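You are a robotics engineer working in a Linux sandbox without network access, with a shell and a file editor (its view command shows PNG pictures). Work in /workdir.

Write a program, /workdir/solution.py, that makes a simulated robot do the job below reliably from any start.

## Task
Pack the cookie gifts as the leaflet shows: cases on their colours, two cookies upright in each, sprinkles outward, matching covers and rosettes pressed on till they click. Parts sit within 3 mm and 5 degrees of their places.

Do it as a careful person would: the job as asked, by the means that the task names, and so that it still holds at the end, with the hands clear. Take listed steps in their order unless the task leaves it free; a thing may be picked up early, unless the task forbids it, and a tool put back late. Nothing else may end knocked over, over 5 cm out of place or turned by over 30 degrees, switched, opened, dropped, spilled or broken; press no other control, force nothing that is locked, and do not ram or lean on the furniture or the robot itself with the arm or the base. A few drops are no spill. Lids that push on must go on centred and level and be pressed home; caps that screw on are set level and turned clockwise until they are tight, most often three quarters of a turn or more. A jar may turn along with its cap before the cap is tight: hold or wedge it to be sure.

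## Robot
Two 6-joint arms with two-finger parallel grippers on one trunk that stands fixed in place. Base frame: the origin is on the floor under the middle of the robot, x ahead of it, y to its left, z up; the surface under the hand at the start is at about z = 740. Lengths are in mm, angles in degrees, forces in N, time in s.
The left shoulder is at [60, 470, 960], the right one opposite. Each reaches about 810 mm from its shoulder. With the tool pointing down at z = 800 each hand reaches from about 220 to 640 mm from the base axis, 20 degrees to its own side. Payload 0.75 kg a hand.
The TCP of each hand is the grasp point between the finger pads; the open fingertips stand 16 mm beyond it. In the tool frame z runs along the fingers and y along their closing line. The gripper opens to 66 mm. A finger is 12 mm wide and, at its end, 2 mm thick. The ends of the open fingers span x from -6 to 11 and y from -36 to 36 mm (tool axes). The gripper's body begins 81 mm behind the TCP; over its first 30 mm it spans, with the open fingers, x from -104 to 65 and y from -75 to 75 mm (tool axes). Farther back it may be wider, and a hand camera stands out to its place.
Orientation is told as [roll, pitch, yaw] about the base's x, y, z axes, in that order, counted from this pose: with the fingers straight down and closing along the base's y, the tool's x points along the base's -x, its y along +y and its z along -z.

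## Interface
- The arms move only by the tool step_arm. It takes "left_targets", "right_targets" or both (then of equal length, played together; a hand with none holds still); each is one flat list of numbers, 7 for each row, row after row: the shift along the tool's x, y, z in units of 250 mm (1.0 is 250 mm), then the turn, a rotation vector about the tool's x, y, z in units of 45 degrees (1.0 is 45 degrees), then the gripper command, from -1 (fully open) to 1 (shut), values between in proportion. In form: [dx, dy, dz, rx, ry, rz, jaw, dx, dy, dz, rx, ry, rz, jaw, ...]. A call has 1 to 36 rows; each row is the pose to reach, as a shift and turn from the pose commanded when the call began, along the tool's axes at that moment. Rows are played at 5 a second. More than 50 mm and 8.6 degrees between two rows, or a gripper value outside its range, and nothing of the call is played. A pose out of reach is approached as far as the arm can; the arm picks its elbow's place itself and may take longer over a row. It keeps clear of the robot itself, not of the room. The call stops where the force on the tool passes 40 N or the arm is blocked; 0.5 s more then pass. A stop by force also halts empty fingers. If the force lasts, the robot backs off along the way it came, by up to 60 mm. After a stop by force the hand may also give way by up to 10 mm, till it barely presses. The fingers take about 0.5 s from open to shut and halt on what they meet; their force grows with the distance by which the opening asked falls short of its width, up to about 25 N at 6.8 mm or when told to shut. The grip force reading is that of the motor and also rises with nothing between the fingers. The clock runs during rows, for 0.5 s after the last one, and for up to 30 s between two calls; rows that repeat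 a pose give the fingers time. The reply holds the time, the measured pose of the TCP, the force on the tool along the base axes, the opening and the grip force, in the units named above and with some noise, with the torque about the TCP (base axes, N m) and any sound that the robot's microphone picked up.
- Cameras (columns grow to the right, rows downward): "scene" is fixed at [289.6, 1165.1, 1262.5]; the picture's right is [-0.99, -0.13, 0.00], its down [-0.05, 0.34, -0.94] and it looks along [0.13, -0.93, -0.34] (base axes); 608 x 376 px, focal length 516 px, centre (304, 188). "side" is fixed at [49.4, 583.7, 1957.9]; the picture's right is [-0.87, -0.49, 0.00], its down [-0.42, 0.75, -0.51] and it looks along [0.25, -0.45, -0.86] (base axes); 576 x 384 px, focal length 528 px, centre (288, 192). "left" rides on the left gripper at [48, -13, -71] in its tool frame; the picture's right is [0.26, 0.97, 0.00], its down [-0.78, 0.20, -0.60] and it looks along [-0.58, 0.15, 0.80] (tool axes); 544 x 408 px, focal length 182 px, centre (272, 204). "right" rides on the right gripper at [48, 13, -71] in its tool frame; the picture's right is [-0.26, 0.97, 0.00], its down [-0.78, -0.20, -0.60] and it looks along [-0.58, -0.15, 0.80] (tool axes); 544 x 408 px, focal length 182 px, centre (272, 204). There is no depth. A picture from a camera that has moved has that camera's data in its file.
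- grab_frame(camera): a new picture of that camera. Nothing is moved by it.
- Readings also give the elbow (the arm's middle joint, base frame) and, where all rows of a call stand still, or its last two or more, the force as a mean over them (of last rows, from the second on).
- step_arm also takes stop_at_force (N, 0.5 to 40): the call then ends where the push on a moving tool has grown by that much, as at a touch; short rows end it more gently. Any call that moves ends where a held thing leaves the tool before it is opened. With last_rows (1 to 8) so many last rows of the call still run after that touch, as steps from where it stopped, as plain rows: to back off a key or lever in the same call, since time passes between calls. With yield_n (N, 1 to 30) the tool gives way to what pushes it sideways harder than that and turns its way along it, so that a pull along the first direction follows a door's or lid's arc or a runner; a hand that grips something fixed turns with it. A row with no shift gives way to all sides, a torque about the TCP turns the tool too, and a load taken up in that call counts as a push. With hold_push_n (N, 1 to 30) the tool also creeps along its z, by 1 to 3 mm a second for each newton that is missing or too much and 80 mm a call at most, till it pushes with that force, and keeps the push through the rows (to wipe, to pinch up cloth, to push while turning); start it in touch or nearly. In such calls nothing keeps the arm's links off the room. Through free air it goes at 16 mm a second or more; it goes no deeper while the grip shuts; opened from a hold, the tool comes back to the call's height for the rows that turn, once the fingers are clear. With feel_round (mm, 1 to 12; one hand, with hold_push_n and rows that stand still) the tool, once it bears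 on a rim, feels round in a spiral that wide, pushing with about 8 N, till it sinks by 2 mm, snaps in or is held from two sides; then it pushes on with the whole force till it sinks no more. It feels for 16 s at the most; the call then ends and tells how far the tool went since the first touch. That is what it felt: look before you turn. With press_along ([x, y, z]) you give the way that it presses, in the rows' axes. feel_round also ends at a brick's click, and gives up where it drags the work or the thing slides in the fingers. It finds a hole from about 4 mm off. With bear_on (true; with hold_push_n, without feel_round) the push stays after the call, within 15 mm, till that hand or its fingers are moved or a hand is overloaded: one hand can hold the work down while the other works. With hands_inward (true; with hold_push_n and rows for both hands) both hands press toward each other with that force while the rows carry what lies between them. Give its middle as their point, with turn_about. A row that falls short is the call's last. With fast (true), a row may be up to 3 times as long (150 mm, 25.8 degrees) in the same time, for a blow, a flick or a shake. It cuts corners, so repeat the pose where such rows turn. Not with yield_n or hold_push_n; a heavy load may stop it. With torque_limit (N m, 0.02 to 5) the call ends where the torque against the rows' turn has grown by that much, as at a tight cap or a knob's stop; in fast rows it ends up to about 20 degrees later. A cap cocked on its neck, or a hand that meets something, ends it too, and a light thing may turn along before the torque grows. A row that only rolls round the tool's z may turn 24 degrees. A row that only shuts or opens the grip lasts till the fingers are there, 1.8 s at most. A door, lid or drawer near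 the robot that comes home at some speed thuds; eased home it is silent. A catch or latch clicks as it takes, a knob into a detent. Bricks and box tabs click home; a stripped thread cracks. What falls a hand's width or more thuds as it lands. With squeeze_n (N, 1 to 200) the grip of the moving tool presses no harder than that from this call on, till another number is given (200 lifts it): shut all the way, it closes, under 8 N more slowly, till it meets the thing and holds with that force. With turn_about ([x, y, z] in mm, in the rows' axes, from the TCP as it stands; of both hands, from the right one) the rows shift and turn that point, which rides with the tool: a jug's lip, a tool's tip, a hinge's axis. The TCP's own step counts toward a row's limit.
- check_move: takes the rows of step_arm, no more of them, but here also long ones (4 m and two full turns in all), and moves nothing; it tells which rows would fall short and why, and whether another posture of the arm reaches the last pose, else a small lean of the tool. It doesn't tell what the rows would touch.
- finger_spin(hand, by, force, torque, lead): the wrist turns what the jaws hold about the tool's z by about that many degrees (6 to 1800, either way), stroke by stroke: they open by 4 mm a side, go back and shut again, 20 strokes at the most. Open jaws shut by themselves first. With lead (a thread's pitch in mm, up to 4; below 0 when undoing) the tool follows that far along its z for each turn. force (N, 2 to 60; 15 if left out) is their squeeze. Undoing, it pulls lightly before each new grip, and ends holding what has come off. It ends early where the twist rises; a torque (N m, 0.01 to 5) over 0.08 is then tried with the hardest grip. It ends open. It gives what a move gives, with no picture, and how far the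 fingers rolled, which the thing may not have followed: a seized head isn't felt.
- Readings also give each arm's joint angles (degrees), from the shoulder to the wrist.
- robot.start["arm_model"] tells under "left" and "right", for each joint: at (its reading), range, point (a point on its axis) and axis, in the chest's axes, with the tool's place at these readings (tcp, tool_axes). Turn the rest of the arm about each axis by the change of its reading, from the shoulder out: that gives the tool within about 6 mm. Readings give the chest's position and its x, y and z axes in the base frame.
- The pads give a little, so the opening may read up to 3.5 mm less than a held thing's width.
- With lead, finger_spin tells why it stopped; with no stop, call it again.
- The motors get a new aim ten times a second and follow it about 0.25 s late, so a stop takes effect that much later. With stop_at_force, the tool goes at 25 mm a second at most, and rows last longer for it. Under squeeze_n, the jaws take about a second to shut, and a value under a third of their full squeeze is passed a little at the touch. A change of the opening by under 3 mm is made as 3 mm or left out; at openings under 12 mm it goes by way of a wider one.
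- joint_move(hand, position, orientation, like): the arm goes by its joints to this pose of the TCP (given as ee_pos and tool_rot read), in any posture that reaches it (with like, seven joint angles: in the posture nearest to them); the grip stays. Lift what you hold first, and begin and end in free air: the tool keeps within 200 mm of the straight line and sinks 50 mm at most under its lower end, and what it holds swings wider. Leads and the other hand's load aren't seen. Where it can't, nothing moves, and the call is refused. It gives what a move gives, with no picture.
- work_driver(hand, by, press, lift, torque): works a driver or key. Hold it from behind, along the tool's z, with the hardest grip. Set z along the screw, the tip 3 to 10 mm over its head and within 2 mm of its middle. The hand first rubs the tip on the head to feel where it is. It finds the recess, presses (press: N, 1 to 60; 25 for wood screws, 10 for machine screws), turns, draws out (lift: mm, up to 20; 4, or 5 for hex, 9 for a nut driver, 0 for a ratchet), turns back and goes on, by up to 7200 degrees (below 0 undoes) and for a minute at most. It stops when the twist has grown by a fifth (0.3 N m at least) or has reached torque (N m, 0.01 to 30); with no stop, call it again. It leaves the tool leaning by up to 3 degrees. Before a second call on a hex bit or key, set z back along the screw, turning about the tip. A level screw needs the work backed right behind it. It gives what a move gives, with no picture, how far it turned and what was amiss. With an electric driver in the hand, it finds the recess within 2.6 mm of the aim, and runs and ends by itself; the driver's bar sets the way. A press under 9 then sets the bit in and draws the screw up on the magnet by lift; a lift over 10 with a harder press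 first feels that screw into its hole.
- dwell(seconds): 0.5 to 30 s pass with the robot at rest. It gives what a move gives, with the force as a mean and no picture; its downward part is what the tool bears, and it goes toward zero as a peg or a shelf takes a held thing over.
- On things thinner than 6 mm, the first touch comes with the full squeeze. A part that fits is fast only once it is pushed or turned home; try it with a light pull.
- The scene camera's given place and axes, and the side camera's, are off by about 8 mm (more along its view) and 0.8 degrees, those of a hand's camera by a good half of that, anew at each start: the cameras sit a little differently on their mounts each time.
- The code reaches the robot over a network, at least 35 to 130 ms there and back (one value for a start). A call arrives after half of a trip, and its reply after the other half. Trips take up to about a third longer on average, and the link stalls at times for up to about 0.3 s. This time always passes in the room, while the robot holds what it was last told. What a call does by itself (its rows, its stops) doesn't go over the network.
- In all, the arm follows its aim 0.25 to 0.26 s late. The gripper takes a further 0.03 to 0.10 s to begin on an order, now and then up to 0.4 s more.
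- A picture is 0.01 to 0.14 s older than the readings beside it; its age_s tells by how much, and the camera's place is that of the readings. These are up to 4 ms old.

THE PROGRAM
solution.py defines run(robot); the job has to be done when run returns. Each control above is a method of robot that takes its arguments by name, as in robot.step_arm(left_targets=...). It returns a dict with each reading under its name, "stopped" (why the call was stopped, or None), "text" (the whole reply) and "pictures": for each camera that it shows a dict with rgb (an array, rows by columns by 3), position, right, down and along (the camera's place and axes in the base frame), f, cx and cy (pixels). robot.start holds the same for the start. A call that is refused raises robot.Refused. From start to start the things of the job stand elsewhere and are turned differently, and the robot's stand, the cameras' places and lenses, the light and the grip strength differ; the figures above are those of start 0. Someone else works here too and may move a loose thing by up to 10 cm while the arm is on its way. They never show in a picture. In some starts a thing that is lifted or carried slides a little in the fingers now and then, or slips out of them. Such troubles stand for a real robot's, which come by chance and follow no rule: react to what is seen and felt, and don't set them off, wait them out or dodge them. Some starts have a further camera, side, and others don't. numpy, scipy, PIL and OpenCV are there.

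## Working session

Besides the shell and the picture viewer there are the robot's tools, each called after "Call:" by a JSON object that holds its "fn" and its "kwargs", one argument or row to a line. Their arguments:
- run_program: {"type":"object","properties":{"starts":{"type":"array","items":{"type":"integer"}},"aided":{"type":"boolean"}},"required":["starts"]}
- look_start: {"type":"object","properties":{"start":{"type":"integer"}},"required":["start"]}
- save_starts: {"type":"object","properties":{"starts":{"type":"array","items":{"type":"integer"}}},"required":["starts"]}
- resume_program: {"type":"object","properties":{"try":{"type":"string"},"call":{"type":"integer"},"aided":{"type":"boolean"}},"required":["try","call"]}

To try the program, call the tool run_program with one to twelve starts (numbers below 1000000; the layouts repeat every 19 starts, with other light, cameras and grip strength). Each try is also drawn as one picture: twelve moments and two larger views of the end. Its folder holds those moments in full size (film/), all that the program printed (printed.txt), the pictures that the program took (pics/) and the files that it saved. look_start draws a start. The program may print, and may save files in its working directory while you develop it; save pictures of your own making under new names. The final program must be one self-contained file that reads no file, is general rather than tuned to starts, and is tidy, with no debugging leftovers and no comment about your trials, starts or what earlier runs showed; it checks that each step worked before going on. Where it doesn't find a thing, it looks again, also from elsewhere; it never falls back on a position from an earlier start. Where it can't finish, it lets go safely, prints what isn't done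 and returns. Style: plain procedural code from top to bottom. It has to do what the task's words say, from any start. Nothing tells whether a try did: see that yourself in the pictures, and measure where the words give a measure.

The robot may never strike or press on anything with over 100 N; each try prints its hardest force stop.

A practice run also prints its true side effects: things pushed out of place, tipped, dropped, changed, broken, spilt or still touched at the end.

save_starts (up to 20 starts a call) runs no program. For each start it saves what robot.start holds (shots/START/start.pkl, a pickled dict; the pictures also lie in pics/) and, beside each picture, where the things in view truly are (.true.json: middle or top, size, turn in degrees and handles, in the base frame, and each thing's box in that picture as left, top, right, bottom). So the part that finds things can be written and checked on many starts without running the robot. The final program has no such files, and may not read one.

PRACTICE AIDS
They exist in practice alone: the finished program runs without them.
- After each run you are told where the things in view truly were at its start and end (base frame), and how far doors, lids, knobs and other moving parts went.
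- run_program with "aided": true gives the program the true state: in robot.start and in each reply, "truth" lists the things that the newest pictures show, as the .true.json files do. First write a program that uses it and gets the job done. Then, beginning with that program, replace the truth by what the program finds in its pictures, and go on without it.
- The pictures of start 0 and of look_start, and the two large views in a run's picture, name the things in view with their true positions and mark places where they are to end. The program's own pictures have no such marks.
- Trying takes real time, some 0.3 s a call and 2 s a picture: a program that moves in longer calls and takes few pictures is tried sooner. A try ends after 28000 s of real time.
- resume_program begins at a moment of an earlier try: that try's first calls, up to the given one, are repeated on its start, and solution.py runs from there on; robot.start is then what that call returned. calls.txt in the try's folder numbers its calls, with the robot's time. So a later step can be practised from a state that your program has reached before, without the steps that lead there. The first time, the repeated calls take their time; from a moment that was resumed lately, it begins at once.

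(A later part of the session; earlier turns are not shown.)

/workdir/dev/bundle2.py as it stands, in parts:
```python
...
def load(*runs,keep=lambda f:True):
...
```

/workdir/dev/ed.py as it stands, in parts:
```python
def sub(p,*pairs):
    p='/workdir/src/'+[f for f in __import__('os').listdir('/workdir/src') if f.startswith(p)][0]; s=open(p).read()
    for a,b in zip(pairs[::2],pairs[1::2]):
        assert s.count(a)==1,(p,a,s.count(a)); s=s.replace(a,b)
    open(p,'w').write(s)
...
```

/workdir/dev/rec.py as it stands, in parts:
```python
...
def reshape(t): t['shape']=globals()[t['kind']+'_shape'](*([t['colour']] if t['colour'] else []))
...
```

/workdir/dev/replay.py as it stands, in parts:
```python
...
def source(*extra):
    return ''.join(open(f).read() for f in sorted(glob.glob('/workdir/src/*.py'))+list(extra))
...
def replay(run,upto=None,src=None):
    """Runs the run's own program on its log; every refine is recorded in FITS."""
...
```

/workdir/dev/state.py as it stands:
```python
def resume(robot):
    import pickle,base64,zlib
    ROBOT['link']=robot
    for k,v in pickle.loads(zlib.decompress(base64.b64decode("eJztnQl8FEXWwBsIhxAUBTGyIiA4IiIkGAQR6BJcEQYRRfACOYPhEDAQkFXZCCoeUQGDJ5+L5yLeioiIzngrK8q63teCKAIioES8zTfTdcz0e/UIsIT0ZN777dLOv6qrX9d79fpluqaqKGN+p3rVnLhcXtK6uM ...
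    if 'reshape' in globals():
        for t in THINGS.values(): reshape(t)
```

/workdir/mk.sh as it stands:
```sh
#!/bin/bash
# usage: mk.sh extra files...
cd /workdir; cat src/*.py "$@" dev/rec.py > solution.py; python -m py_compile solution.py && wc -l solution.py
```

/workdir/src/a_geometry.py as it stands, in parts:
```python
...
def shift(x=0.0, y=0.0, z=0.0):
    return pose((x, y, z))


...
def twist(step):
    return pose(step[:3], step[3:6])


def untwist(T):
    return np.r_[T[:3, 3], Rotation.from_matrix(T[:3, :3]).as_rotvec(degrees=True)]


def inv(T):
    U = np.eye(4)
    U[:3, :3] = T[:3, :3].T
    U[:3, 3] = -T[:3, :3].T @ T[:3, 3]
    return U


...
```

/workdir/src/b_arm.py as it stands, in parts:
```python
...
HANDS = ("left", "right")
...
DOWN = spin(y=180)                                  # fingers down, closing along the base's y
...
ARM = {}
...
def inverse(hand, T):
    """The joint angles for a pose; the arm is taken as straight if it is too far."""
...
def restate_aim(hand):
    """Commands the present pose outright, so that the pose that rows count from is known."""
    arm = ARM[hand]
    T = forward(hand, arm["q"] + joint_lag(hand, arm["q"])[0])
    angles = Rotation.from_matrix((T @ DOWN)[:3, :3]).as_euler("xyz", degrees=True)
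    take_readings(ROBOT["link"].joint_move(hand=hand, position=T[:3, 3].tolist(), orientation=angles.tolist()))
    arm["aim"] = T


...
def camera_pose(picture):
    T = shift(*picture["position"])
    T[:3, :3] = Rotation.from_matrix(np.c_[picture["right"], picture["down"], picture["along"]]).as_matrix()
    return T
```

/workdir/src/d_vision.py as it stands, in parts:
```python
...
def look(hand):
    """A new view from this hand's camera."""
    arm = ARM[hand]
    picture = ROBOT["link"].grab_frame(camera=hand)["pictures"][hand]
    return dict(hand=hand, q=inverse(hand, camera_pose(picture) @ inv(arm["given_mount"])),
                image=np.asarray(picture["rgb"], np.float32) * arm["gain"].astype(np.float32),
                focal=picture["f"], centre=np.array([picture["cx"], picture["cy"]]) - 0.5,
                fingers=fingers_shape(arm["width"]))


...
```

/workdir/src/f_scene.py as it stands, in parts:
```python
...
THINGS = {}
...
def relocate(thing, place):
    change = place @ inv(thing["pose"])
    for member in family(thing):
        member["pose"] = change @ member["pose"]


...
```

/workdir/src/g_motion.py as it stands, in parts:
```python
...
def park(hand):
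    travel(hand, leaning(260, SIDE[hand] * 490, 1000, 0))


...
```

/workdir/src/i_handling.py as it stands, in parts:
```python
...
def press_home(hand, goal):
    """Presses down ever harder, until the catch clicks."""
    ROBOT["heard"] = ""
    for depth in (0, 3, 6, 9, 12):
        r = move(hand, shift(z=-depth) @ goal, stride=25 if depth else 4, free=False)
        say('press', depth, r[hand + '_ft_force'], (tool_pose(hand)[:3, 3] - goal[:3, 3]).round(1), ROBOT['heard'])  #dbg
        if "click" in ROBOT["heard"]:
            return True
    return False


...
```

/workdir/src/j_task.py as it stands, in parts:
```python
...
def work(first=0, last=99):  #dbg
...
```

```bash
cd /workdir && cat src/j_task.py dev/rec.py dev/mkres.py dev/replay.py dev/sf.py dev/ed.py sy.sh; ls runs
```

```text
# ---------------------------------------------------------------- drawing the stand within reach of both hands

def crowding(route, thing):
    """By how much the stand, along this route, comes nearer to a thing than is safe."""
    body = box_points((-145, -42, 5), (145, 42, 15), 24)
    safe = min(18, distance_to(carry(route[0], body), [thing]) - 3)
    return max(safe - distance_to(np.concatenate([carry(T, body) for T in route]), [thing]), 0)


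def stand_route():
    """Poses along which the stand slides to the board's front, past the racks and past as much else as may be."""
    stand, routes = THINGS["stand"], []
    start = np.r_[stand["pose"][:2, 3], yaw_of(stand["pose"])]
    end = np.array([THINGS["board"]["pose"][0, 3] - BOARD_SIZE[0] / 2 + 50, 0, start[2] + wrap(90 - start[2], 180)])
    if norm((end - start)[:2]) < 20 and abs(end[2] - start[2]) < 6:
        return []
    ends = [end] + [end - (0, 0, 180 * np.sign(end[2] - start[2]))] * int(abs(end[2] - start[2]) > 60)
    for end, along, aside, turned in itertools.product(ends, (0, 0.5, 1), (0, -45, 45, -90, 90), (0, 0.5, 1)):
        corner = start + (end - start) * (along, 0, turned) + (0, aside, 0)
        legs = [np.linspace(a, b, int(norm((b - a) * (1, 1, 2.5)) / 15) + 2)
                for a, b in ((start, corner), (corner, end))]
        route = [level(x, y, BOARD_Z, yaw) for x, y, yaw in np.concatenate([legs[0], legs[1][1:]])]
        cost = len(route) + 10 * sum(crowding(route, t) for t in of_kind("rack"))
        routes.append((cost + 15 * sum(crowding(route, t) > 0 for t in of_kind(*LOOSE)), len(routes), route))
    return min(routes)[2]


def slide_stand(route):
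    """Takes the stand by a wall between its pockets and slides it along the route as far as one hand can."""
    stand, ways = THINGS["stand"], []
    for hand, x, turn, lean in itertools.product(HANDS, (-46, 46), (-90, 90), range(-30, 31, 5)):
        grasp = grasp_at(GRIP_Z["stand"], turn, lean, x=x)
        costs = np.array([effort(hand, T @ grasp) for T in route] + [np.inf])
        count = int(np.argmax(costs > 18))
        ways.append((abs(lean) + costs[:count].max(initial=0) - 100 * count, len(ways), hand, grasp, count))
    for _, _, hand, grasp, count in sorted(ways):
        if count > 1 and all(room_for_body(T @ grasp) > 8 for T in route[:count]):
            say('SLIDE', hand, 'lean %.0f' % (180 - tilt_of(grasp)), count, len(route))  #dbg
            approach(hand, stand, grasp)
            close_on(hand, stand)
            stand["held"] = inv(grasp)
            move(hand, *[T @ grasp for T in route[1:count]], stride=20, free=False)
            view = let_go(hand, stand)
            stand["pose"] = level(*stand["pose"][:2, 3], BOARD_Z, yaw_of(stand["pose"]))
            return locate([view], stand) or search(stand, [view])
    raise Trouble("the stand is out of reach")


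def bring_stand():
    for _ in range(12):
        route = stand_route()
        if not route:
            return
        blocking = [t for t in of_kind(*LOOSE) if crowding(route, t) > 0]
        say('ROUTE', len(route), [t['name'] for t in blocking])  #dbg
        if blocking:
            thing = min(blocking, key=lambda t: t["pose"][0, 3])
            targets = [route[-1] @ seat for seat in case_seats(thing["colour"])] if thing["kind"] == "case" else []
            fetch(thing, targets, [dict(THINGS["stand"], pose=T) for T in route])
        else:
            slide_stand(route)
    raise Trouble("the stand does not come near")


# ---------------------------------------------------------------- the job

def case_seats(colour):
    return [shift(POCKET_X[colour], 0, POCKET_FLOOR) @ spin(z=turn) for turn in (0, 180)]


def put_case(colour):
    deliver(THINGS[colour + " case"], THINGS["stand"], case_seats(colour))


def put_cookie(colour):
    """Takes the cookie that is easiest to reach to an empty slot, its sprinkles toward the case's wall."""
    case = THINGS[colour + " case"]
    seats = [spin(z=turn) @ shift(0, SLOT_Y, SLOT_FLOOR) for turn in (0, 180)]
    seats = [s for s in seats if all(apart(case["pose"] @ s, t["pose"])[0] > 10 for t in family(case))]
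    targets = [case["pose"] @ seat for seat in seats]
    spare = [t for t in of_kind("cookie") if root_of(t)["kind"] != "stand"]

    def cost(cookie):
        left = len(family(root_of(cookie))) if colour == "red" else 0
        return plan_placing(cookie, cookie["pose"], targets)[0] - 30 * left

    deliver(min(spare, key=cost), case, seats)


def put_cover(colour):
    deliver(THINGS[colour + " cover"], THINGS[colour + " case"], [pose((0, 0, CASE_LEDGE), (0, 0, t)) for t in (0, 180)])


def put_rosette(colour):
    cover = THINGS[colour + " cover"]
    seats = [pose((0, 0, COVER_TOP), (0, 0, turn)) for turn in range(0, 360, 45)]
    targets = [cover["pose"] @ seat for seat in seats]
    spare = [t for t in of_kind("rosette") if not t["base"]]
    deliver(min(spare, key=lambda t: plan_placing(t, t["pose"], targets)[0]), cover, seats)


def steps():
    """The leaflet's steps; the outer gifts go before the one in the middle."""
    order = ("pink", "teal", "red")
    return [(bring_stand,)] + [(step, colour) for step in (put_case, put_cookie, put_cookie, put_cover, put_rosette)
                               for colour in order]


def work(first=0, last=99):  #dbg
    for k, (step, *colour) in list(enumerate(steps()))[first:last]:
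        say('=====', k, step.__name__, *colour); snap(k)  #dbg
        for attempt in range(3):
            try:
                step(*colour)
                break
            except Trouble as trouble:
                say('TROUBLE', trouble); print(k, trouble)  #dbg
                if any("held" in t for t in THINGS.values()):
                    return
        else:
            return


def run(robot):
    start_arms(robot)
    views = survey()
    calibrate(views)
    find_all(views)
    work()
    for hand in HANDS:
        park(hand)


# ======== development wrapper
import pickle as _pk, copy as _cp, time as _tm, builtins as _bi, traceback as _tb
_LOG=[]; _SNAP={}; _TXT=[]
def say(*a): _TXT.append('[%d] '%len(_LOG)+' '.join(str(x) for x in a))
class _Rec:
    def __init__(s,r): s._r=r; s.start=r.start; s.Refused=r.Refused
    def __getattr__(s,n):
        def f(**kw):
            try: r=getattr(s._r,n)(**kw)
            except s.Refused as e:
                _LOG.append((n,kw,{'refused':str(e)})); raise
            d={k:v for k,v in r.items() if k!='pictures'}; d['pictures']={c:{k:v for k,v in p.items() if k!='rgb'} for c,p in r.get('pictures',{}).items()}
            _LOG.append((n,kw,d))
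            if 'truth' in r: ROBOT['truth']=r['truth']
            return r
        return f
def snap(tag):
    _SNAP[len(_LOG)]=(tag,_pk.dumps({k:globals()[k] for k in STATE_NAMES if k in globals()}))
STATE_NAMES=['ARM','THINGS','WORK']
_main=run; _FITS=[]; _look=look; _best=best_fit
def look(h): v=_look(h); v['n']=len(_LOG); v['width']=ARM[h]['width']; return v
def best_fit(views,thing,starts,**k):
    f=_best(views,thing,starts,**k); v=views[-1]
    if len(views)==1 and 'pose' in f: _FITS.append(dict(n=v['n'],name=thing['name'],kind=thing['kind'],colour=thing['colour'],held='held' in thing,base=thing['base'],pose=f['pose'],start=thing['pose'],score=f['score'],
        view=dict(hand=v['hand'],q=v['q'],width=v['width'],camera=view_camera(v),tool=view_tool(v),gain=ARM[v['hand']]['gain']),things={t['name']:(t['pose'],t['base']) for t in THINGS.values()}))
    return f
def reshape(t): t['shape']=globals()[t['kind']+'_shape'](*([t['colour']] if t['colour'] else []))
def run(robot):
    np.set_printoptions(precision=2,suppress=True,linewidth=200)
    ROBOT['truth']=robot.start.get('truth')
    try: _main(_Rec(robot))
    except Exception: print(_tb.format_exc()[-900:])
    finally:
        st={k:v for k,v in robot.start.items() if k!='pictures'}; st['pictures']={c:{k:v for k,v in p.items() if k!='rgb'} for c,p in robot.start.get('pictures',{}).items()}
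        _pk.dump(dict(start=st,log=_LOG,snap=_SNAP,fits=_FITS),open('log.pkl','wb')); open('say.txt','w').write('\n'.join(_TXT)+'\n')
def truth(thing, base):
    if not ROBOT.get('truth'): return
    def one(t):
        ts=[u for u in ROBOT['truth'] if t['kind'] in u['name'].split()[-1] and (t['colour'] or '') in u['name']]
        return min(ts,key=lambda u:norm(np.array(u['centre'][:2])-t['pose'][:2,3])) if ts else None
    a,b=one(thing),one(base)
    if a and b: say('     true', carry(inv(level(*b['centre'],b['yaw'])),a['centre']).round(1), 'yaw %.1f tilt %s'%(wrap(a['yaw']-b['yaw'],180),a['tilt']))
import sys,pickle,base64,zlib
D=pickle.load(open(f'/workdir/runs/{sys.argv[1]}/log.pkl','rb')); base=len(open(f'/workdir/runs/{sys.argv[1]}/calls.txt').read().strip().split('\n'))-len(D['log'])
print({k+base:v[0] for k,v in D['snap'].items()})
if len(sys.argv)>2:
    b=base64.b64encode(zlib.compress(D['snap'][int(sys.argv[2])-base][1])).decode()
    open('/workdir/dev/state.py','w').write(f'''
def resume(robot):
    import pickle,base64,zlib
    ROBOT['link']=robot
    for k,v in pickle.loads(zlib.decompress(base64.b64decode("{b}"))).items(): globals()[k].update(v)
    if 'reshape' in globals():
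        for t in THINGS.values(): reshape(t)
''')
import pickle, numpy as np, cv2, glob, sys, os, json
np.set_printoptions(precision=2,suppress=True,linewidth=200)
class End(BaseException): pass
_IDX={}
def loadpic(run,n,c,meta):
    if run not in _IDX: _IDX[run]=[(f,json.load(open(f))) for f in sorted(glob.glob(run+'/pics/*.json'),key=lambda f:int(os.path.basename(f).split('_')[0])) if 'true' not in f]
    f=[f for f,j in _IDX[run] if f.endswith(c+'.json') and np.allclose(j['position'],meta['position'],atol=.06) and abs(j.get('age_s',0)-meta.get('age_s',0))<6e-4]
    d=dict(meta); d['file']=f[0][:-5]+'.png'; d['rgb']=cv2.imread(d['file'])[...,::-1].copy(); return d
class Fake:
    class Refused(Exception): pass
    def __init__(s,run,hook=None):
        D=pickle.load(open(run+'/log.pkl','rb')); s.run=run; s.log=D['log']; s.n=0; s.hook=hook; s.snap=D['snap']; s.start=dict(D['start'])
        s.base=0
        if os.path.exists(run+'/calls.txt'): s.base=len(open(run+'/calls.txt').read().strip().split('\n'))-len(s.log)
        s.start['pictures']={c:loadpic(run,s.base,c,p) for c,p in s.start['pictures'].items() if c in('left','right') and not s.base}
    def __getattr__(s,name):
        def f(**kw):
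            if s.n>=len(s.log): raise End('log ended')
            n,k,r=s.log[s.n]
            if n!=name: raise End(f'call {s.n+1}: {name} instead of {n}')
            s.n+=1; r=dict(r)
            if 'refused' in r: raise s.Refused(r['refused'])
            r['pictures']={c:loadpic(s.run,s.n+s.base,c,p) for c,p in r['pictures'].items()}
            if s.hook: s.hook(s.n,name,kw,r)
            return r
        return f
def source(*extra):
    return ''.join(open(f).read() for f in sorted(glob.glob('/workdir/src/*.py'))+list(extra))
from PIL import Image
sys.path.insert(0,'/workdir/dev'); from mont import mont
def views_of(run):
    F=Fake(run); start_arms(F); V=[]
    while F.n<len(F.log):
        n,k,r=F.log[F.n]
        if n=='grab_frame': V.append(look(k['camera'])); V[-1]['n']=F.n
        else:
            F.n+=1
            if 'left_width' in r: take_readings(r)
    return F,V
def overlay(view,items,sc=2,mask=False,col=(0,0,255)):
    im=cv2.resize(np.clip(view['image'],0,255).astype(np.uint8),None,fx=sc,fy=sc,interpolation=cv2.INTER_CUBIC)
    if mask: m=cv2.resize(finger_mask(view),None,fx=sc,fy=sc)>.5; im[m,1]=im[m,1]//2+60
    for form,seen,solids in items:
        for u in outline(view,form,seen,solids)[1]: cv2.circle(im,tuple(int(v) for v in np.round((u+.5)*sc*4-2)),4,col,-1,cv2.LINE_AA,2)
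    return im
def truth_of(st):
    o={}
    for f in glob.glob(f'/workdir/shots/{st%19}/pics/*.true.json'):
        for t in json.load(open(f))['things']: o[(t['name'],tuple(t['centre']))]=t
    return list(o.values())
TXT=[]
def say(*a): TXT.append(' '.join(str(x) for x in a))
def snap(tag): pass
def replay(run,upto=None,src=None):
    """Runs the run's own program on its log; every refine is recorded in FITS."""
    global FITS,F
    s=src or open(run+'/solution.py').read().split('# ======== development wrapper')[0]; exec(s,globals()); FITS=[]; F=Fake(run); rf=refine; lk=look; ROBOT['truth']=None
    if upto: F.log=F.log[:upto]
    def refine2(views,thing,oth,*a,**k):
        f=rf(views,thing,oth,*a,**k); FITS.append(dict(n=views[-1].get('n'),views=views,thing=dict(thing),others=[dict(o) for o in oth],fit=f)); return f
    def look2(h): v=lk(h); v['n']=F.n; VIEWS[F.n]=v; return v
    globals().update(refine=refine2,look=look2,VIEWS={})
    try: globals()['run'](F)
    except End as e: print('replay:',e)
    globals().update(refine=rf,look=lk)
def showfit(n,sc=1.4,crop=(0,0,544,300)):
    v=VIEWS[n]; it=[(f['thing']['shape'],inv(view_camera(v))@f['fit']['pose'],blockers(v,f['others'])) for f in FITS if f['n']==n]
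    im=overlay(v,it,sc); c=[int(x*sc) for x in crop]; return im[c[1]:c[3],c[0]:c[2]]
def truth(*a): pass
# python dev/sf.py RUN scale x0,y0,x1,y1 cols ids...
exec(open('/workdir/dev/bundle2.py').read())
_a=sys.argv[1:]; ids=[int(x) for x in _a[4:]]; fs=load(_a[0],keep=lambda f:f['n'] in ids)
show([list({f['name']:f for f in fs if f['n']==n}.values()) for n in ids],float(_a[1]),[int(x) for x in _a[2].split(',')],int(_a[3]))
def sub(p,*pairs):
    p='/workdir/src/'+[f for f in __import__('os').listdir('/workdir/src') if f.startswith(p)][0]; s=open(p).read()
    for a,b in zip(pairs[::2],pairs[1::2]):
        assert s.count(a)==1,(p,a,s.count(a)); s=s.replace(a,b)
    open(p,'w').write(s)
def cut(p,a,b,new):
    p='/workdir/src/'+[f for f in __import__('os').listdir('/workdir/src') if f.startswith(p)][0]
    s=open(p).read(); i=s.index(a); j=s.index(b,i) if b else len(s); open(p,'w').write(s[:i]+new+s[j:])
#!/bin/bash
# sy.sh run [from] [to]
sed -n "${2:-1},${3:-9999}p" /workdir/runs/$1/say.txt | sed 's/  */ /g;s/\[ /[/g;s/ \]/]/g;s/ None//;s/ \[\]$//;s/\.0,/,/g;s/\.0\]/]/g' | cut -c1-${W:-170}
002_start0
003_start0
004_start0
004_start1
004_start7
005_start0
006_start0
006_start1
006_start2
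006_start3
006_start4
006_start5
006_start6
006_start7
006_start8
006_start9
007_start6
008_start6
009_start6
010_start6
011_start0
011_start6
011_start8
012_start6
013_start0
014_start6
014_start8
015_start11
015_start8
```

```bash
cd /workdir && cat tmp/c1.py; cat dev/bundle2.py; cat dev/bundle.py; sed -n 325,352p runs/015_start8/calls.txt | cut -c1-200
```

```text
exec(open('/workdir/dev/replay.py').read()); exec(source())
D=pickle.load(open(f'runs/{sys.argv[1]}/log.pkl','rb')); L=D['log']; A=pickle.loads(list(D['snap'].values())[0][1])['ARM']
def T_of(r,h):
    T=shift(*r[h+'_ee_pos']); T[:3,:3]=Rotation.from_euler('xyz',r[h+'_tool_rot'],degrees=True).as_matrix(); return T@DOWN
o={'left':[],'right':[]}
for k,(n,kw,r) in enumerate(L):
    if n=='grab_frame' and 'left_ee_pos' in L[k-1][2]:
        h=kw['camera']; o[h].append(untwist(inv(T_of(L[k-1][2],h))@camera_pose(r['pictures'][h])@inv(A[h]['given_mount'])))
for h in o: print(h,np.mean(o[h],0),np.std(o[h],0), untwist(A[h]['given_mount']))
print(L[30][2]['left_ee_pos'] if 'left_ee_pos' in L[30][2] else L[31][2]['left_ee_pos'],D['start']['left_ee_pos'],D['start']['left_tool_rot'])
h=sys.argv[2]
for k in range(int(sys.argv[3]),int(sys.argv[4])):
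    n,kw,r=L[k-1]
    if n=='step_arm': rows=np.reshape(kw[h+'_targets'],(-1,7)); print(k,len(rows),(rows[-1,:6]*np.repeat([250,45],3)).round(1),np.round(r[h+'_ee_pos'],1),np.round(r[h+'_joint angles'],1),r['stopped'] or '', r['text'][:0])
print(np.array(o['left'])[[0,1,2,3,4,5,6,7,8,20,21,22,23,24,25,26,27,28],:4].T)
print({k:pickle.loads(v[1])['ARM']['left']['sag'].round(2).tolist() for k,v in D['snap'].items()})
exec(open('/workdir/dev/bundle.py').read())
SH={}
def shp(name):
    if name not in SH:
        w=name.split(); SH[name]=globals()[w[1]+'_shape'](w[0]) if w[0] in COLOURS else globals()[w[0]+'_shape']()
    return SH[name]
def load(*runs,keep=lambda f:True):
    o=[]
    for r in runs:
        run='/workdir/runs/'+r; D=pickle.load(open(run+'/log.pkl','rb')); base=len(open(run+'/calls.txt').read().strip().split('\n'))-len(D['log'])
        for f in D['fits']:
            if not keep(f): continue
            v=f['view']; p=loadpic(run,0,v['hand'],D['log'][f['n']-1][2]['pictures'][v['hand']])
            v.update(image=np.clip(p['rgb']*v['gain'],0,255).round().astype(np.uint8),focal=p['f'],centre=np.array([p['cx'],p['cy']])-.5,fingers=fingers_shape(v['width']))
            def fam(n): return [n]+[x for k,(P,b) in f['things'].items() if b==n for x in fam(k)]
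            own=fam(f['name']); f['run']=r
            f['solids']=np.concatenate([v['fingers'][1]@inv(v['tool'])@v['camera']]+[shp(k)['solids']@inv(P)@v['camera'] for k,(P,b) in f['things'].items() if k not in own and k!='board'])
            f['kids']=[(k,inv(f['things'][f['name']][0])@f['things'][k][0]) for k in own[1:]]; o.append(f)
    return o
def show(fs,sc,crop,cols,pose=lambda f:f['pose']):
    o=[]; c=[int(x*sc) for x in crop]
    for ff in fs:
        ff=ff if isinstance(ff,list) else [ff]; v=vw(ff[0]); it=[]
        for f in ff:
            parts=[(f['name'],np.eye(4))]+f['kids']
            it+=[(shp(k),inv(v['camera'])@pose(f)@T,np.concatenate([f['solids']]+[shp(k2)['solids']@inv(pose(f)@T2)@v['camera'] for k2,T2 in parts if k2!=k])) for k,T in parts]
        im=overlay(v,it,sc)[c[1]:c[3],c[0]:c[2]].copy(); cv2.putText(im,'%s %d'%(ff[0]['run'][-6:],ff[0]['n']),(4,16),0,.6,(255,255,0),2); o.append(im)
    o+=[o[0]*0]*(-len(o)%cols); Image.fromarray(np.vstack([np.hstack(o[i:i+cols]) for i in range(0,len(o),cols)])).save('/workdir/tmp/a.png')
exec(open('/workdir/dev/replay.py').read()); exec(source())
def load(*runs):
    o=[]
    for r in runs:
        VS,OUT=pickle.load(open(f'/workdir/tmp/fits_{r}.pkl','rb'))
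        for f in OUT: f['view']=VS[f['n']]; f['run']=r; o.append(f)
    return o
def vw(f): v=f['view']; return dict(v,image=v['image'].astype(np.float32))
def bundle(fs,make,D,names,iters=5,spread=(5,5,1.0,.3,.3,5),verbose=True):
    for it in range(iters):
        A=np.zeros((len(names),)*2); b=np.zeros(len(names)); tot=0; good=0; cache={}; res=[]
        for f in fs:
            key=f['colour']
            if key not in cache: cache[key]=[make(D,key)]+[make({**D,k:D[k]+.01},key) for k in names]
            form,*pert=cache[key]; v=vw(f); f.setdefault('x',np.zeros(6)); P0=f.setdefault('p0',f['pose'])
            seen=inv(v['camera'])@P0@twist(f['x']); ids,pix,nrm=outline(v,form,seen,f['solids']); off,J=match(v,form,seen,f['solids'],2.5)
            if len(off)<20: continue
            G=np.array([np.sum((project(v,carry(seen,p['points'][ids]))-pix)*nrm,1)/.01 for p in pert]).T
            ok=~np.isnan(off); w=1/(1+(off[ok]/.7)**2)**2; r,J,G=off[ok],J[ok],G[ok]; pr=np.diag(1/np.square(f.get('spread',spread)))
            H=np.linalg.inv(J.T*w@J+pr); g=J.T*w@r-pr@f['x']; C=G.T*w@J
            A+=G.T*w@G-C@H@C.T; b+=G.T*w@r-C@H@g; f['upd']=(H,g,C); tot+=len(off); good+=np.sum(abs(r)<.5); f['res']=(ids,off)
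        d=np.linalg.solve(A+np.eye(len(names))*2,b)
        for k,x in zip(names,d): D[k]+=x
        for f in fs:
            if 'upd' in f: H,g,C=f.pop('upd'); f['x']=f['x']+H@(g-C.T@d)
        if verbose and it in(0,iters-1): print('%.3f'%(good/tot),{k:round(float(D[k]),2) for k in names})
def groups(fs,form,cuts):
    ids=np.concatenate([f['res'][0] for f in fs if 'res' in f]); off=np.concatenate([f['res'][1] for f in fs if 'res' in f])
    for name,(a,b) in cuts.items():
        o=off[(ids>=a)&(ids<b)]; g=o[~np.isnan(o)]
        if len(g): print('  %-14s n %5d found %.2f med %.2f  q25 %.2f q75 %.2f'%(name,len(o),len(g)/len(o),*np.percentile(g,[50,25,75])))
325 425.7 s step_arm
326 426.7 s step_arm
327 428.4 s step_arm
328 428.5 s grab_frame
329 428.6 s grab_frame
330 436.1 s step_arm
331 436.2 s grab_frame
332 438.2 s step_arm
333 439.4 s step_arm
334 440.4 s step_arm
335 441.4 s step_arm
336 442.3 s step_arm
337 443.3 s step_arm
338 444.2 s step_arm
339 444.3 s grab_frame
340 445.5 s step_arm
341 446.5 s step_arm
342 447.5 s step_arm
343 448.4 s step_arm
344 449.4 s step_arm
345 449.5 s grab_frame
346 451.1 s step_arm
347 452.4 s step_arm
348 453.4 s step_arm
349 454.4 s step_arm
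350 455.4 s step_arm
351 456.4 s step_arm
352 456.5 s grab_frame
```

View /workdir/start0/pics/000_side.png

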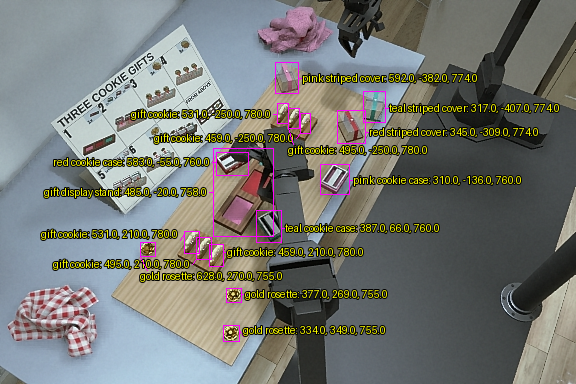

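```bash
cd /workdir && cat > tmp/c2.py <<'E'
exec(open('/workdir/dev/replay.py').read()); exec(source())
D=pickle.load(open(f'runs/{sys.argv[1]}/log.pkl','rb')); L=D['log']
def T_of(r,h):
    T=shift(*r[h+'_ee_pos']); T[:3,:3]=Rotation.from_euler('xyz',r[h+'_tool_rot'],degrees=True).as_matrix(); return T@DOWN
aim={}
h=sys.argv[2]
for k,(n,kw,r) in enumerate(L,1):
    if n=='joint_move':
        T=shift(*kw['position']); T[:3,:3]=Rotation.from_euler('xyz',kw['orientation'],degrees=True).as_matrix(); aim[kw['hand']]=T@DOWN
    if n=='step_arm':
        for hh in HANDS:
            if hh+'_targets' in kw:
                rows=np.reshape(kw[hh+'_targets'],(-1,7)); aim[hh]=aim[hh]@twist(rows[-1,:6]*np.repeat([250,45],3))
                if r['stopped']: aim[hh]=T_of(r,hh)
                if hh==h and int(sys.argv[3])<=k<=int(sys.argv[4]):
                    q=np.delete(r[h+'_joint angles'],2)
                    print(k,len(rows),'aim-meas',(aim[h]-T_of(r,h))[:3,3].round(1),'dq',(inverse(h,aim[h])-inverse(h,T_of(r,h))).round(2),'q',q.round(0),'F',np.round(r[h+'_ft_force']),r['stopped'] or '')
E
python tmp/c2.py 015_start8 left 318 352
```

```text
318 1 aim-meas [ 3.6 -5.7 24.9] dq [ 0.08 -1.95 -1.13 -0.13  0.2  -0.08] q [ 61.  47.  53.  -3.  80. -30.] F [ 0. -2. -4.] 
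319 1 aim-meas [ 2.9 -4.3 22.4] dq [ 0.08 -1.7  -1.12 -0.13  0.53 -0.16] q [ 61.  47.  53.  -3.  79. -30.] F [  8. -13.  -0.] 
320 36 aim-meas [2.5 0.1 3.1] dq [ 0.13 -0.16 -0.32  0.03 -0.1  -0.24] q [ 30.  43.  61.  -3.  75. 119.] F [-0. -1.  3.] 
322 5 aim-meas [ 1.8 -3.5  2.7] dq [-0.21  0.2  -0.92 -0.07  0.27  0.12] q [ 30.  45.  64.  -3.  71. 119.] F [ 1. -1.  2.] 
324 5 aim-meas [ 1.4 -2.2  2.5] dq [-0.12  0.02 -0.55 -0.04  0.17 -0.27] q [ 30.  47.  65.  -3.  68. 119.] F [0. 0. 3.] 
325 2 aim-meas [ 5.5 -3.2 14.3] dq [ 0.04 -1.18 -0.63 -0.14 -0.   -0.07] q [ 30.  47.  65.  -3.  68. 120.] F [-3.  1. -2.] 
326 1 aim-meas [ 5.2 -3.4 14.1] dq [ 0.03 -1.13 -0.69 -0.2   0.1  -0.16] q [ 30.  47.  65.  -3.  68. 120.] F [ 0. -0.  0.] 
327 6 aim-meas [ 7.  -4.7 24.2] dq [-0.09 -2.03 -0.98  0.08  0.1  -0.33] q [ 30.  45.  63.  -3.  72. 119.] F [ 2. -1. -5.] 
330 34 aim-meas [ 0.1 -5.   7.7] dq [-0.26 -0.38 -0.86 -0.13  0.2   0.02] q [ 54.  37.  70.  -3.  73. -36.] F [-2.  4.  0.] 
332 7 aim-meas [ 0.6 -2.4  1.1] dq [-0.08  0.01 -0.24 -0.08 -0.26 -0.09] q [ 53.  35.  79.  -3.  66. -38.] F [ 1. -1.  4.] 
333 3 aim-meas [-0.5 -3.2  1.5] dq [-0.25 -0.04 -0.24 -0.03 -0.21 -0.01] q [ 53.  36.  79.  -3.  65. -38.] F [ 1. -0.  2.] 
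334 2 aim-meas [-0.1 -3.6  2.8] dq [-0.28 -0.07 -0.46  0.04 -0.01 -0.1 ] q [ 53.  36.  80.  -3.  65. -38.] F [ 0. -1.  3.] 
335 2 aim-meas [ 1.7 -5.9  7.1] dq [-0.25 -0.26 -1.02 -0.02  0.18 -0.18] q [ 53.  36.  79.  -3.  65. -38.] F [-1.  3.  1.] 
336 2 aim-meas [ 3.8 -5.4 10.7] dq [ 0.02 -0.98 -0.46 -0.12 -0.56  0.21] q [ 53.  36.  79.  -3.  65. -38.] F [-3.  5. -1.] 
337 2 aim-meas [ 3.2 -4.3 11. ] dq [-0.   -1.04 -0.4  -0.   -0.28  0.03] q [ 53.  36.  79.  -3.  64. -38.] F [ 2. -3.  0.] 
338 2 aim-meas [ 1.6 -3.2 10.9] dq [-0.01 -1.06 -0.36 -0.18  0.21  0.19] q [ 53.  36.  79.  -3.  65. -38.] F [ 2. -3. -1.] 
340 3 aim-meas [-0.3 -3.2  4. ] dq [-0.21 -0.35 -0.23 -0.11 -0.05 -0.07] q [ 53.  37.  80.  -3.  64. -38.] F [-3.  2.  2.] 
341 2 aim-meas [ 1.8 -6.8 18.5] dq [-0.24 -1.95 -0.37 -0.19 -0.06  0.03] q [ 53.  37.  80.  -3.  65. -38.] F [ 4. -4. -3.] 
342 2 aim-meas [ 4.  -8.6 20.4] dq [-0.17 -1.95 -0.74 -0.17 -0.28 -0.07] q [ 53.  37.  80.  -3.  65. -38.] F [ 0. -1. -4.] 
343 2 aim-meas [ 3.5 -6.3 11.1] dq [ 0.01 -0.98 -0.54 -0.34 -0.56  0.32] q [ 53.  37.  79.  -3.  64. -38.] F [-3.  3. -1.] 
344 2 aim-meas [ 2.2 -4.7 10.9] dq [ 0.03 -1.   -0.48 -0.44 -0.05  0.48] q [ 53.  37.  79.  -3.  64. -38.] F [ 0. -1. -1.] 
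346 5 aim-meas [-4.5  2.  -5.6] dq [-0.21  0.69 -0.03 -0.18  0.8  -0.02] q [ 53.  38.  80.  -3.  64. -38.] F [ 5. -5.  8.] 
347 3 aim-meas [-4.5  1.  -4.8] dq [-0.29  0.51  0.13 -0.19  0.44 -0.12] q [ 53.  38.  80.  -3.  64. -38.] F [ 2. -1. 10.] 
348 2 aim-meas [-4.8  1.3 -5.1] dq [-0.26  0.58  0.06 -0.28  0.59  0.07] q [ 53.  38.  80.  -3.  64. -38.] F [ 6. -7.  8.] 
349 2 aim-meas [ 2.4 -6.7  9.7] dq [-0.3  -0.74 -0.71  0.13 -0.19 -0.48] q [ 52.  38.  80.  -2.  63. -39.] F [ 1. -1. -1.] 
350 2 aim-meas [ 1.3 -6.8  9.6] dq [-0.29 -0.8  -0.58 -0.18 -0.25 -0.27] q [ 52.  38.  80.  -2.  61. -39.] F [1. 0. 1.] 
351 2 aim-meas [ 0.4 -4.9  9.7] dq [-0.27 -0.8  -0.6  -0.1   0.39 -0.02] q [ 52.  38.  80.  -2.  61. -38.] F [ 1. -2.  0.] 
```

```bash
cd /workdir && grep -n "=====" runs/015_start8/say.txt; W=150 ./sy.sh 015_start8 | sed -n '/===== 7/,/===== 8/p'
```

```text
13:[30] ===== 0 bring_stand
39:[76] ===== 1 put_case pink
76:[114] ===== 2 put_case teal
98:[139] ===== 3 put_case red
148:[198] ===== 4 put_cookie pink
186:[235] ===== 5 put_cookie teal
224:[280] ===== 6 put_cookie red
262:[317] ===== 7 put_cookie pink
300:[365] ===== 8 put_cookie teal
338:[418] ===== 9 put_cookie red
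[317] ===== 7 put_cookie pink
[317] DELIVER cookie 4 left lean 0 cost 3
[321] fit rack 2 [-1.1 0. 0.6 0. 0. -0.3] share 0.88 col 0.71 n 343 
[321] sprinkles [0.04 0.]
[323] fit rack 2 [0.2 0.5 -1.2 0. 0. 0.3] share 0.79 col 0.69 n 304 
[325] at grasp [0.58 -0.54 -0.99]
[326] closed 8.0 6.4
[328] held [0.1 -0. -1.3 -0. -0.1 0.] share 0.44 col 0.70 n 99 w 8.0
[329] lookout 15 326 [24.96 -0.]
[331] held [0.4 -0. -0.8 0. -0.2 0.] share 0.65 col 0.40 n 102 w 8.0
[331] fit pink case [0. 0.9 0.9 0. 0. 0.4] share 0.80 col 0.68 n 308 
[338] settled [-0.31 -0.12 4.51]
[339] held [0.2 0. -1. 0. 0. -0.] share 0.65 col 0.35 n 100 w 8.0
[339] fit pink case [0.1 0. 0. 0. 0. -0.] share 0.64 col 0.59 n 94 
[339] OFF [1.3 1.4 20.1 -0. 0. -0.] [1.2 1.4 19.6 -0. 0. -0.]
[339] true [-2.8 -14.1 38.] yaw 0.0 tilt 91
[344] settled [-0.12 -0.33 10.37]
[345] held [-0. -0. -1.2 -0. 0. -0.] share 0.69 col 0.32 n 101 w 8.0
[345] fit pink case [-0.1 -0.1 0. 0. 0. 0.] share 0.61 col 0.51 n 61 
[345] OFF [0.7 1.1 13.9 0. 0.3 0.1] [0.8 1.4 13. 0. 0.3 0.1]
[345] true [-2.8 -14.1 32.] yaw 0.0 tilt 90
[351] settled [-0.26 0.29 25.57]
[352] held [0.7 -0. -1. 0. 0.5 -0.] share 0.57 col 0.35 n 100 w 8.0
[352] fit pink case [0. -0.1 0. 0. 0. 0.] share 0.41 col 0.33 n 37 BAD
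[352] OFF [1.5 1.5 -0.3 -0.4 -0.6 0.2] [1.5 1.5 -0.3 -0.4 -0.6 0.2]
[352] true [-2.8 -14.1 18.] yaw 0.0 tilt 90
[359] settled [-0.36 -0.24 27.5]
[360] held [1.8 -0.1 -1.3 0. 1.4 0.1] share 0.67 col 0.33 n 90 w 8.0
[360] fit pink case [-0. -0. -0. 0. 0. 0.] share 0.26 col 0.34 n 35 BAD
[360] OFF [0.8 1.7 -2.5 -0.7 -0.8 0.] [0.8 1.7 -2.5 -0.7 -0.8 0.]
[360] true [-3.8 -14.1 18.] yaw 0.0 tilt 92
[362] held [-0.5 -0. -0.9 0. -0.4 0.] share 0.60 col 0.30 n 100 w 8.0
[362] fit pink case [-0. -0. -0. 0. 0. 0.] share 0.25 col 0.29 n 36 BAD
[362] OFF [0.9 1. -1.4 -0.9 -0.7 0.1] [0.9 1. -1.4 -0.9 -0.7 0.1]
[362] true [-3.7 -15.1 19.] yaw 0.0 tilt 92
[365] fit pink case [-1. -2.2 -0.8 0. 0. -3.1] share 0.79 col 0.49 n 171 
[365] PLACED cookie 4 [0.2 -1.4 0. 0.6 0.1 0.4] share 0.88 col 0.63 n 8
[365] true [-0.8 -14. 19.] yaw 0.0 tilt 90
[365] ===== 8 put_cookie teal
```

```bash
cd /workdir && cat > tmp/c3.py <<'E'
exec(open('/workdir/dev/replay.py').read()); exec(source())
from scipy.optimize import least_squares
def T_of(r,h,e=np.zeros(6)):
    T=shift(*(r[h+'_ee_pos']+e[:3])); T[:3,:3]=Rotation.from_euler('xyz',r[h+'_tool_rot']+e[3:],degrees=True).as_matrix(); return T@DOWN
for run in sys.argv[1:]:
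  D=pickle.load(open(f'runs/{run}/log.pkl','rb')); L=D['log']
  for h in HANDS:
    P=[(L[k-1][2],camera_pose(r['pictures'][h])) for k,(n,kw,r) in enumerate(L) if n=='grab_frame' and kw['camera']==h and 'left_ee_pos' in L[k-1][2]]
    M0=inv(T_of(D['start'],h))@camera_pose(D['start']['pictures'][h])
    for name,use in (('none',[0]*6),('pos',[1,1,1,0,0,0]),('pos+rot',[1]*6)):
        f=lambda x:np.ravel([untwist(inv(T_of(r,h,x[:6]*use)@M0@twist(x[6:]))@C) for r,C in P]).tolist()+(x*.01).tolist()
        s=least_squares(f,np.zeros(12),loss='soft_l1',f_scale=.2); res=np.reshape(s.fun[:-12],(-1,6))
        print(run,h,name,len(P),s.x.round(2),'mad',np.median(abs(res),0).round(2),'max',abs(res).max(0).round(1))
    Q=np.array([np.delete(r[h+'_joint angles'],2)-inverse(h,T_of(r,h)) for r,C in P]); print('  joints',Q.mean(0),Q.std(0))
E
python tmp/c3.py 015_start8 015_start11
```

```text
015_start8 left none 58 [ 0.    0.    0.    0.    0.    0.    0.65  0.78  0.58 -0.02  0.08  0.13] mad [0.31 0.47 0.51 0.08 0.04 0.03] max [1.2 1.8 1.4 0.2 0.1 0.1]
015_start8 left pos 58 [-0.12 -1.25 -0.14 -0.   -0.    0.    0.91  0.17  0.06 -0.02  0.08  0.13] mad [0.09 0.1  0.1  0.08 0.04 0.03] max [0.4 0.5 0.4 0.2 0.1 0.1]
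015_start8 left pos+rot 58 [-0.11 -1.28 -0.15 -0.17 -0.1  -0.44  0.29  0.25  0.06  0.04  0.5  -0.11] mad [0.09 0.09 0.11 0.06 0.03 0.03] max [0.4 0.5 0.4 0.2 0.1 0.1]
  joints [93.11  0.1  -0.13 -5.15  0.05 55.29] [ 23.45   0.05   0.07   2.58   0.07 170.44]
015_start8 right none 55 [ 0.    0.    0.    0.    0.    0.   -0.76  0.57  0.14  0.11 -0.01  0.01] mad [0.21 0.4  0.31 0.06 0.05 0.03] max [1.2 1.7 1.1 0.1 0.1 0.1]
015_start8 right pos 55 [ 0.16  0.97  0.15 -0.   -0.   -0.   -0.89 -0.01 -0.03  0.11 -0.01  0.01] mad [0.12 0.11 0.09 0.06 0.05 0.03] max [0.5 0.4 0.4 0.1 0.1 0.1]
015_start8 right pos+rot 55 [ 0.18  0.96  0.16  0.34 -0.53 -0.19 -0.46  0.63 -0.    0.53 -0.28 -0.43] mad [0.13 0.11 0.09 0.06 0.04 0.03] max [0.5 0.4 0.4 0.1 0.1 0.1]
  joints [ 0.01  0.09 -0.13 -0.    0.05 -0.03] [0.03 0.04 0.07 0.06 0.06 0.06]
015_start11 left none 9 [ 0.    0.    0.    0.    0.    0.   -0.66 -0.24 -0.07 -0.09  0.04 -0.01] mad [0.75 0.22 0.31 0.01 0.02 0.02] max [2.2 1.2 0.9 0.1 0.1 0. ]
015_start11 left pos 9 [-0.86  1.13 -0.59 -0.   -0.   -0.   -1.54  0.69 -0.11 -0.09  0.05 -0.01] mad [0.15 0.19 0.09 0.01 0.02 0.02] max [0.4 0.4 0.4 0.1 0.1 0. ]
015_start11 left pos+rot 9 [-0.87  1.13 -0.6   0.45  0.05  0.03 -0.96  0.79 -0.11 -0.02 -0.33 -0.26] mad [0.15 0.18 0.09 0.01 0.02 0.02] max [0.4 0.4 0.4 0.1 0.1 0. ]
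  joints [77.57  0.11 -0.16 -0.55  0.08  2.5 ] [ 29.32   0.04   0.07   5.19   0.06 114.47]
015_start11 right none 34 [ 0.    0.    0.    0.    0.    0.    1.54 -0.22 -0.22 -0.    0.04 -0.01] mad [0.26 0.21 0.12 0.04 0.03 0.02] max [2.3 1.3 0.8 0.1 0.1 0.2]
015_start11 right pos 34 [ 0.68 -1.    0.29  0.    0.   -0.    0.76 -0.95 -0.13 -0.    0.04 -0.01] mad [0.1  0.14 0.1  0.04 0.03 0.02] max [0.3 0.6 0.4 0.1 0.1 0.2]
015_start11 right pos+rot 34 [ 0.7  -1.01  0.27 -0.34  0.14 -0.13  0.22 -1.03 -0.16 -0.06  0.39  0.09] mad [0.09 0.14 0.1  0.04 0.03 0.02] max [0.3 0.6 0.4 0.1 0.1 0.1]
  joints [-0.01  0.09 -0.11  0.01  0.01 -0.03] [0.02 0.04 0.06 0.05 0.07 0.05]
```

```bash
cd /workdir && cat > tmp/e.py <<'E'
exec(open('dev/ed.py').read())
sub('f_','''        member["pose"] = change @ member["pose"]''','''        member["pose"] = twist(untwist(change @ member["pose"]))''')
sub('d_','''q=inverse(hand, camera_pose(picture) @ inv(arm["given_mount"])),''','''q=arm["q"],''')
E
python tmp/e.py
python - <<'E'
s=open('/workdir/dev/mkres.py').read()
s=s.replace("for t in THINGS.values(): reshape(t)","for t in THINGS.values(): reshape(t); t['pose']=twist(untwist(t['pose']))")
open('/workdir/dev/mkres.py','w').write(s)
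E
python dev/mkres.py 015_start8 365
cat > dev/x7.py <<'E'
def run(robot):
    resume(robot)
    for h in HANDS: ARM[h]['sag'][:]=0
    work(8,16)
    for h in HANDS: park(h)
E
./mk.sh dev/state.py dev/x7.py
```

```text
{30: 0, 76: 1, 114: 2, 139: 3, 198: 4, 235: 5, 280: 6, 317: 7, 365: 8, 418: 9}
1537 solution.py
```

Call:
{"fn": "resume_program", "kwargs": {
  "try": "runs/015_start8",
  "call": 365,
  "aided": true
}}

```text
start 8: the program ran to its end; ended at 586 s after 82 calls; force stops 0; side effects: cg cover pink is still touched; picture: runs/016_start8/film.png
truly, at the start (base frame, mm): gift display stand middle [483.0, -22.0, 758.0], turned -91.0 degrees; pink cookie case middle [318.0, -219.0, 760.0], turned -134.0 degrees; gift cookie middle [460.0, 208.0, 780.0], turned -91.0 degrees; gift cookie middle [455.0, -252.0, 780.0], turned -91.0 degrees; red cookie case middle [345.0, 141.0, 760.0], turned 96.0 degrees; gift cookie middle [496.0, 208.0, 780.0], turned -91.0 degrees; gift cookie middle [491.0, -252.0, 780.0], turned -91.0 degrees; teal cookie case middle [389.0, -31.0, 760.0], turned 178.0 degrees; gift cookie middle [532.0, 208.0, 780.0], turned -91.0 degrees; gift cookie middle [527.0, -252.0, 780.0], turned -91.0 degrees; pink striped cover middle [462.0, -448.0, 774.0], turned 104.0 degrees; gold rosette middle [327.0, 312.0, 755.0], turned 22.0 degrees; red striped cover middle [598.0, -325.0, 774.0], turned -75.0 degrees; gold rosette middle [549.0, 299.0, 755.0], turned -161.0 degrees; teal striped cover middle [595.0, -421.0, 774.0], turned 73.0 degrees; gold rosette middle [619.0, 266.0, 755.0], turned 121.0 degrees
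truly, at the end (base frame, mm): gift display stand middle [351.0, -4.0, 758.0], turned -91.0 degrees; pink cookie case middle [267.0, -490.0, 956.0], turned 180.0 degrees; gift cookie middle [258.0, -506.0, 972.0], turned -1.0 degrees; gift cookie middle [337.0, -95.0, 790.0], turned -91.0 degrees; red cookie case middle [350.0, -4.0, 772.0], turned 89.0 degrees; gift cookie middle [337.0, -5.0, 790.0], turned -91.0 degrees; gift cookie middle [364.0, -5.0, 791.0], turned 90.0 degrees; teal cookie case middle [350.0, -96.0, 772.0], turned -91.0 degrees; gift cookie middle [257.0, -477.0, 972.0], turned -180.0 degrees; gift cookie middle [364.0, -96.0, 790.0], turned 89.0 degrees; pink striped cover middle [256.0, -490.0, 985.0], turned 180.0 degrees; gold rosette middle [327.0, 312.0, 755.0], turned 22.0 degrees; red striped cover middle [597.0, -325.0, 774.0], turned -75.0 degrees; gold rosette middle [548.0, 299.0, 755.0], turned -161.0 degrees; teal striped cover middle [595.0, -421.0, 774.0], turned 73.0 degrees; gold rosette middle [619.0, 266.0, 755.0], turned 121.0 degrees
10 the pink case is not where it was
```

```bash
cd /workdir && W=150 ./sy.sh 016_start8 | grep -v "^\[[0-9]*\] fit rack" | tail -n 75
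```

```text
[0] ===== 8 put_cookie teal
[0] DELIVER cookie 1 right lean 0 cost 3
[5] sprinkles [0.01 0.]
[9] at grasp [-0.75 -0.07 0.17]
[10] closed 8.0 7.0
[12] held [0.6 -0.1 -0.5 0. 0.9 -0.1] share 0.54 col 0.63 n 87 w 8.0
[13] lookout 15 330 [-25. 0.]
[15] held [0. -0.1 -0.5 0. -0.1 -0.1] share 0.58 col 0.50 n 86 w 8.0
[15] fit teal case [1.5 -1.3 0.5 0. 0. -0.2] share 0.70 col 0.79 n 335 
[21] settled [-0.4 -0.1 0.49]
[22] held [0.2 -0.2 -0.1 0. 0.8 -0.1] share 0.69 col 0.51 n 87 w 8.0
[22] fit teal case [0.3 0. 0.1 0. 0. 0.] share 0.85 col 0.83 n 242 
[22] OFF [-0.1 0.4 24.5 0.1 0. -0.1] [0.2 0.4 24.4 0.1 0. -0.1]
[22] true [0.8 14. 41.] yaw 0.0 tilt 90
[24] held [0.3 -0.1 -0.3 -0. 0.5 0.] share 0.52 col 0.62 n 87 w 8.0
[24] fit teal case [0.1 0. 0. 0. 0. 0.] share 0.70 col 0.71 n 208 
[24] OFF [-0.4 1.2 1.7 0.3 0.3 -0.3] [-0.3 1.2 1.7 0.3 0.3 -0.3]
[24] true [-0.2 14. 18.] yaw 0.0 tilt 90
[27] fit teal case [-0.3 -0.6 0.1 0. 0. -0.7] share 0.59 col 0.72 n 341 
[27] PLACED cookie 1 [0.6 0.6 1.9 0.7 0.1 -0.1] share 0.62 col 0.83 n 136
[27] true [-0.2 14. 18.] yaw 0.0 tilt 90
[27] ===== 9 put_cookie red
[27] DELIVER cookie 2 right lean 0 cost 4
[31] sprinkles [0.11 0.]
[35] at grasp [0.24 0.7 -0.25]
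[36] closed 8.0 6.7
[38] held [-0.6 -0. 1.1 0. -0.5 0.] share 0.24 col 0.71 n 84 w 8.0
[39] lookout 11 326 [0. -60.]
[42] held [0.2 -0.1 1.8 0. 0.6 0.1] share 0.44 col 0.30 n 82 w 8.0
[42] fit red case [0.1 -1.4 -1.1 0. 0. 0.9] share 0.77 col 0.73 n 344 
[47] settled [0.34 0.18 -2.95]
[48] held [-1.3 -0.1 1.9 0. -0.8 0.] share 0.44 col 0.28 n 85 w 8.0
[48] fit red case [-0.1 -0. -0.1 0. 0. -0.] share 0.82 col 0.57 n 161 
[48] OFF [0.2 -0.3 27.9 -0.2 -0.2 0.2] [0.3 -0.3 28. -0.2 -0.2 0.2]
[48] true [-0.8 -13. 44.] yaw 1.0 tilt 91
[50] held [-1. -0.1 1.6 0. -1. 0.] share 0.64 col 0.43 n 80 w 8.0
[50] fit red case [-0.1 0.1 -0. 0. 0. -0.] share 0.81 col 0.53 n 146 
[50] OFF [-0.5 0.4 1.4 -0.1 -0. 0.2] [-0.4 0.3 1.4 -0.1 -0. 0.2]
[50] true [0.2 -14. 18.] yaw 1.0 tilt 91
[53] fit red case [0.3 -0.5 -0.7 0. 0. -0.7] share 0.78 col 0.62 n 202 
[53] PLACED cookie 2 [0.4 0.2 2. 0.2 0.1 -1.2] share 0.73 col 0.91 n 127
[53] true [0.2 -14. 18.] yaw 1.0 tilt 90
[53] ===== 10 put_cover pink
[53] DELIVER pink cover right lean 20 cost 22
[56] fit pink cover [-1.3 0.1 0.6 0. 0. 0.5] share 0.95 col 0.98 n 62 
[58] fit pink cover [-0.1 0.1 0.1 0. 0. 0.] share 0.95 col 0.97 n 62 
[60] at grasp [-0.57 -0.03 0.21]
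[61] closed 45.6 32.3
[63] held [-0.3 0.1 -0.2 -0. -0.8 -0.] share 0.94 col 0.97 n 62 w 45.6
[64] lookout 11 249 [50. -60.]
[66] held [-0.2 0.1 0.1 -0. 0.4 0.] share 0.92 col 0.97 n 62 w 45.6
[66] fit pink case [-1.2 0.2 0.9 0. 0. 3.1] share 0.71 col 0.79 n 281 
[69] settled [-0.21 0.43 0.03]
[70] held [0.1 0.1 0.2 -0. -0. 0.1] share 0.95 col 0.98 n 62 w 49.6
[70] fit pink case BAD
[70] OFF [0.5 0.2 12.2 0.2 -0.1 0.] [0.5 0.2 12.2 0.2 -0.1 0.]
[70] true [0. -0. 41.] yaw 0.0 tilt 1
[71] press 0 [-1.7, -4.2, 7.6] [0.6 -0.7 3.] 
[72] press 3 [-6.9, -12.2, 7.4] [0.9 0.4 2.9] 
[73] press 6 [-3.8, -8.1, 10.2] [1.3 1.3 1.9] snap
[74] press 9 [-1, -4.2, 12.4] [1.4 1.8 1.9] snap
[75] press 12 [-3.4, -7.2, 14.5] [1.5 2.1 1.9] snap
[76] held [0.3 0.1 -0. -0. -0.7 0.1] share 0.98 col 0.98 n 62 w 49.6
[76] fit pink case BAD
[76] OFF [-2.3 1.7 1.9 0.5 -0.2 -0.2] [-2.3 1.7 1.9 0.5 -0.2 -0.2]
[76] true [0. -0. 31.] yaw 0.0 tilt 0
[78] lookout 11 252 [50. -60.]
[80] held [0.1 0.1 -0.1 -0. -0.3 -0.] share 0.97 col 0.96 n 62 w 49.6
[80] fit pink case [-0.7 -0.8 1. 0. 0. -0.1] share 0.29 col 0.22 n 277 BAD
[80] TROUBLE the pink case is not where it was
```

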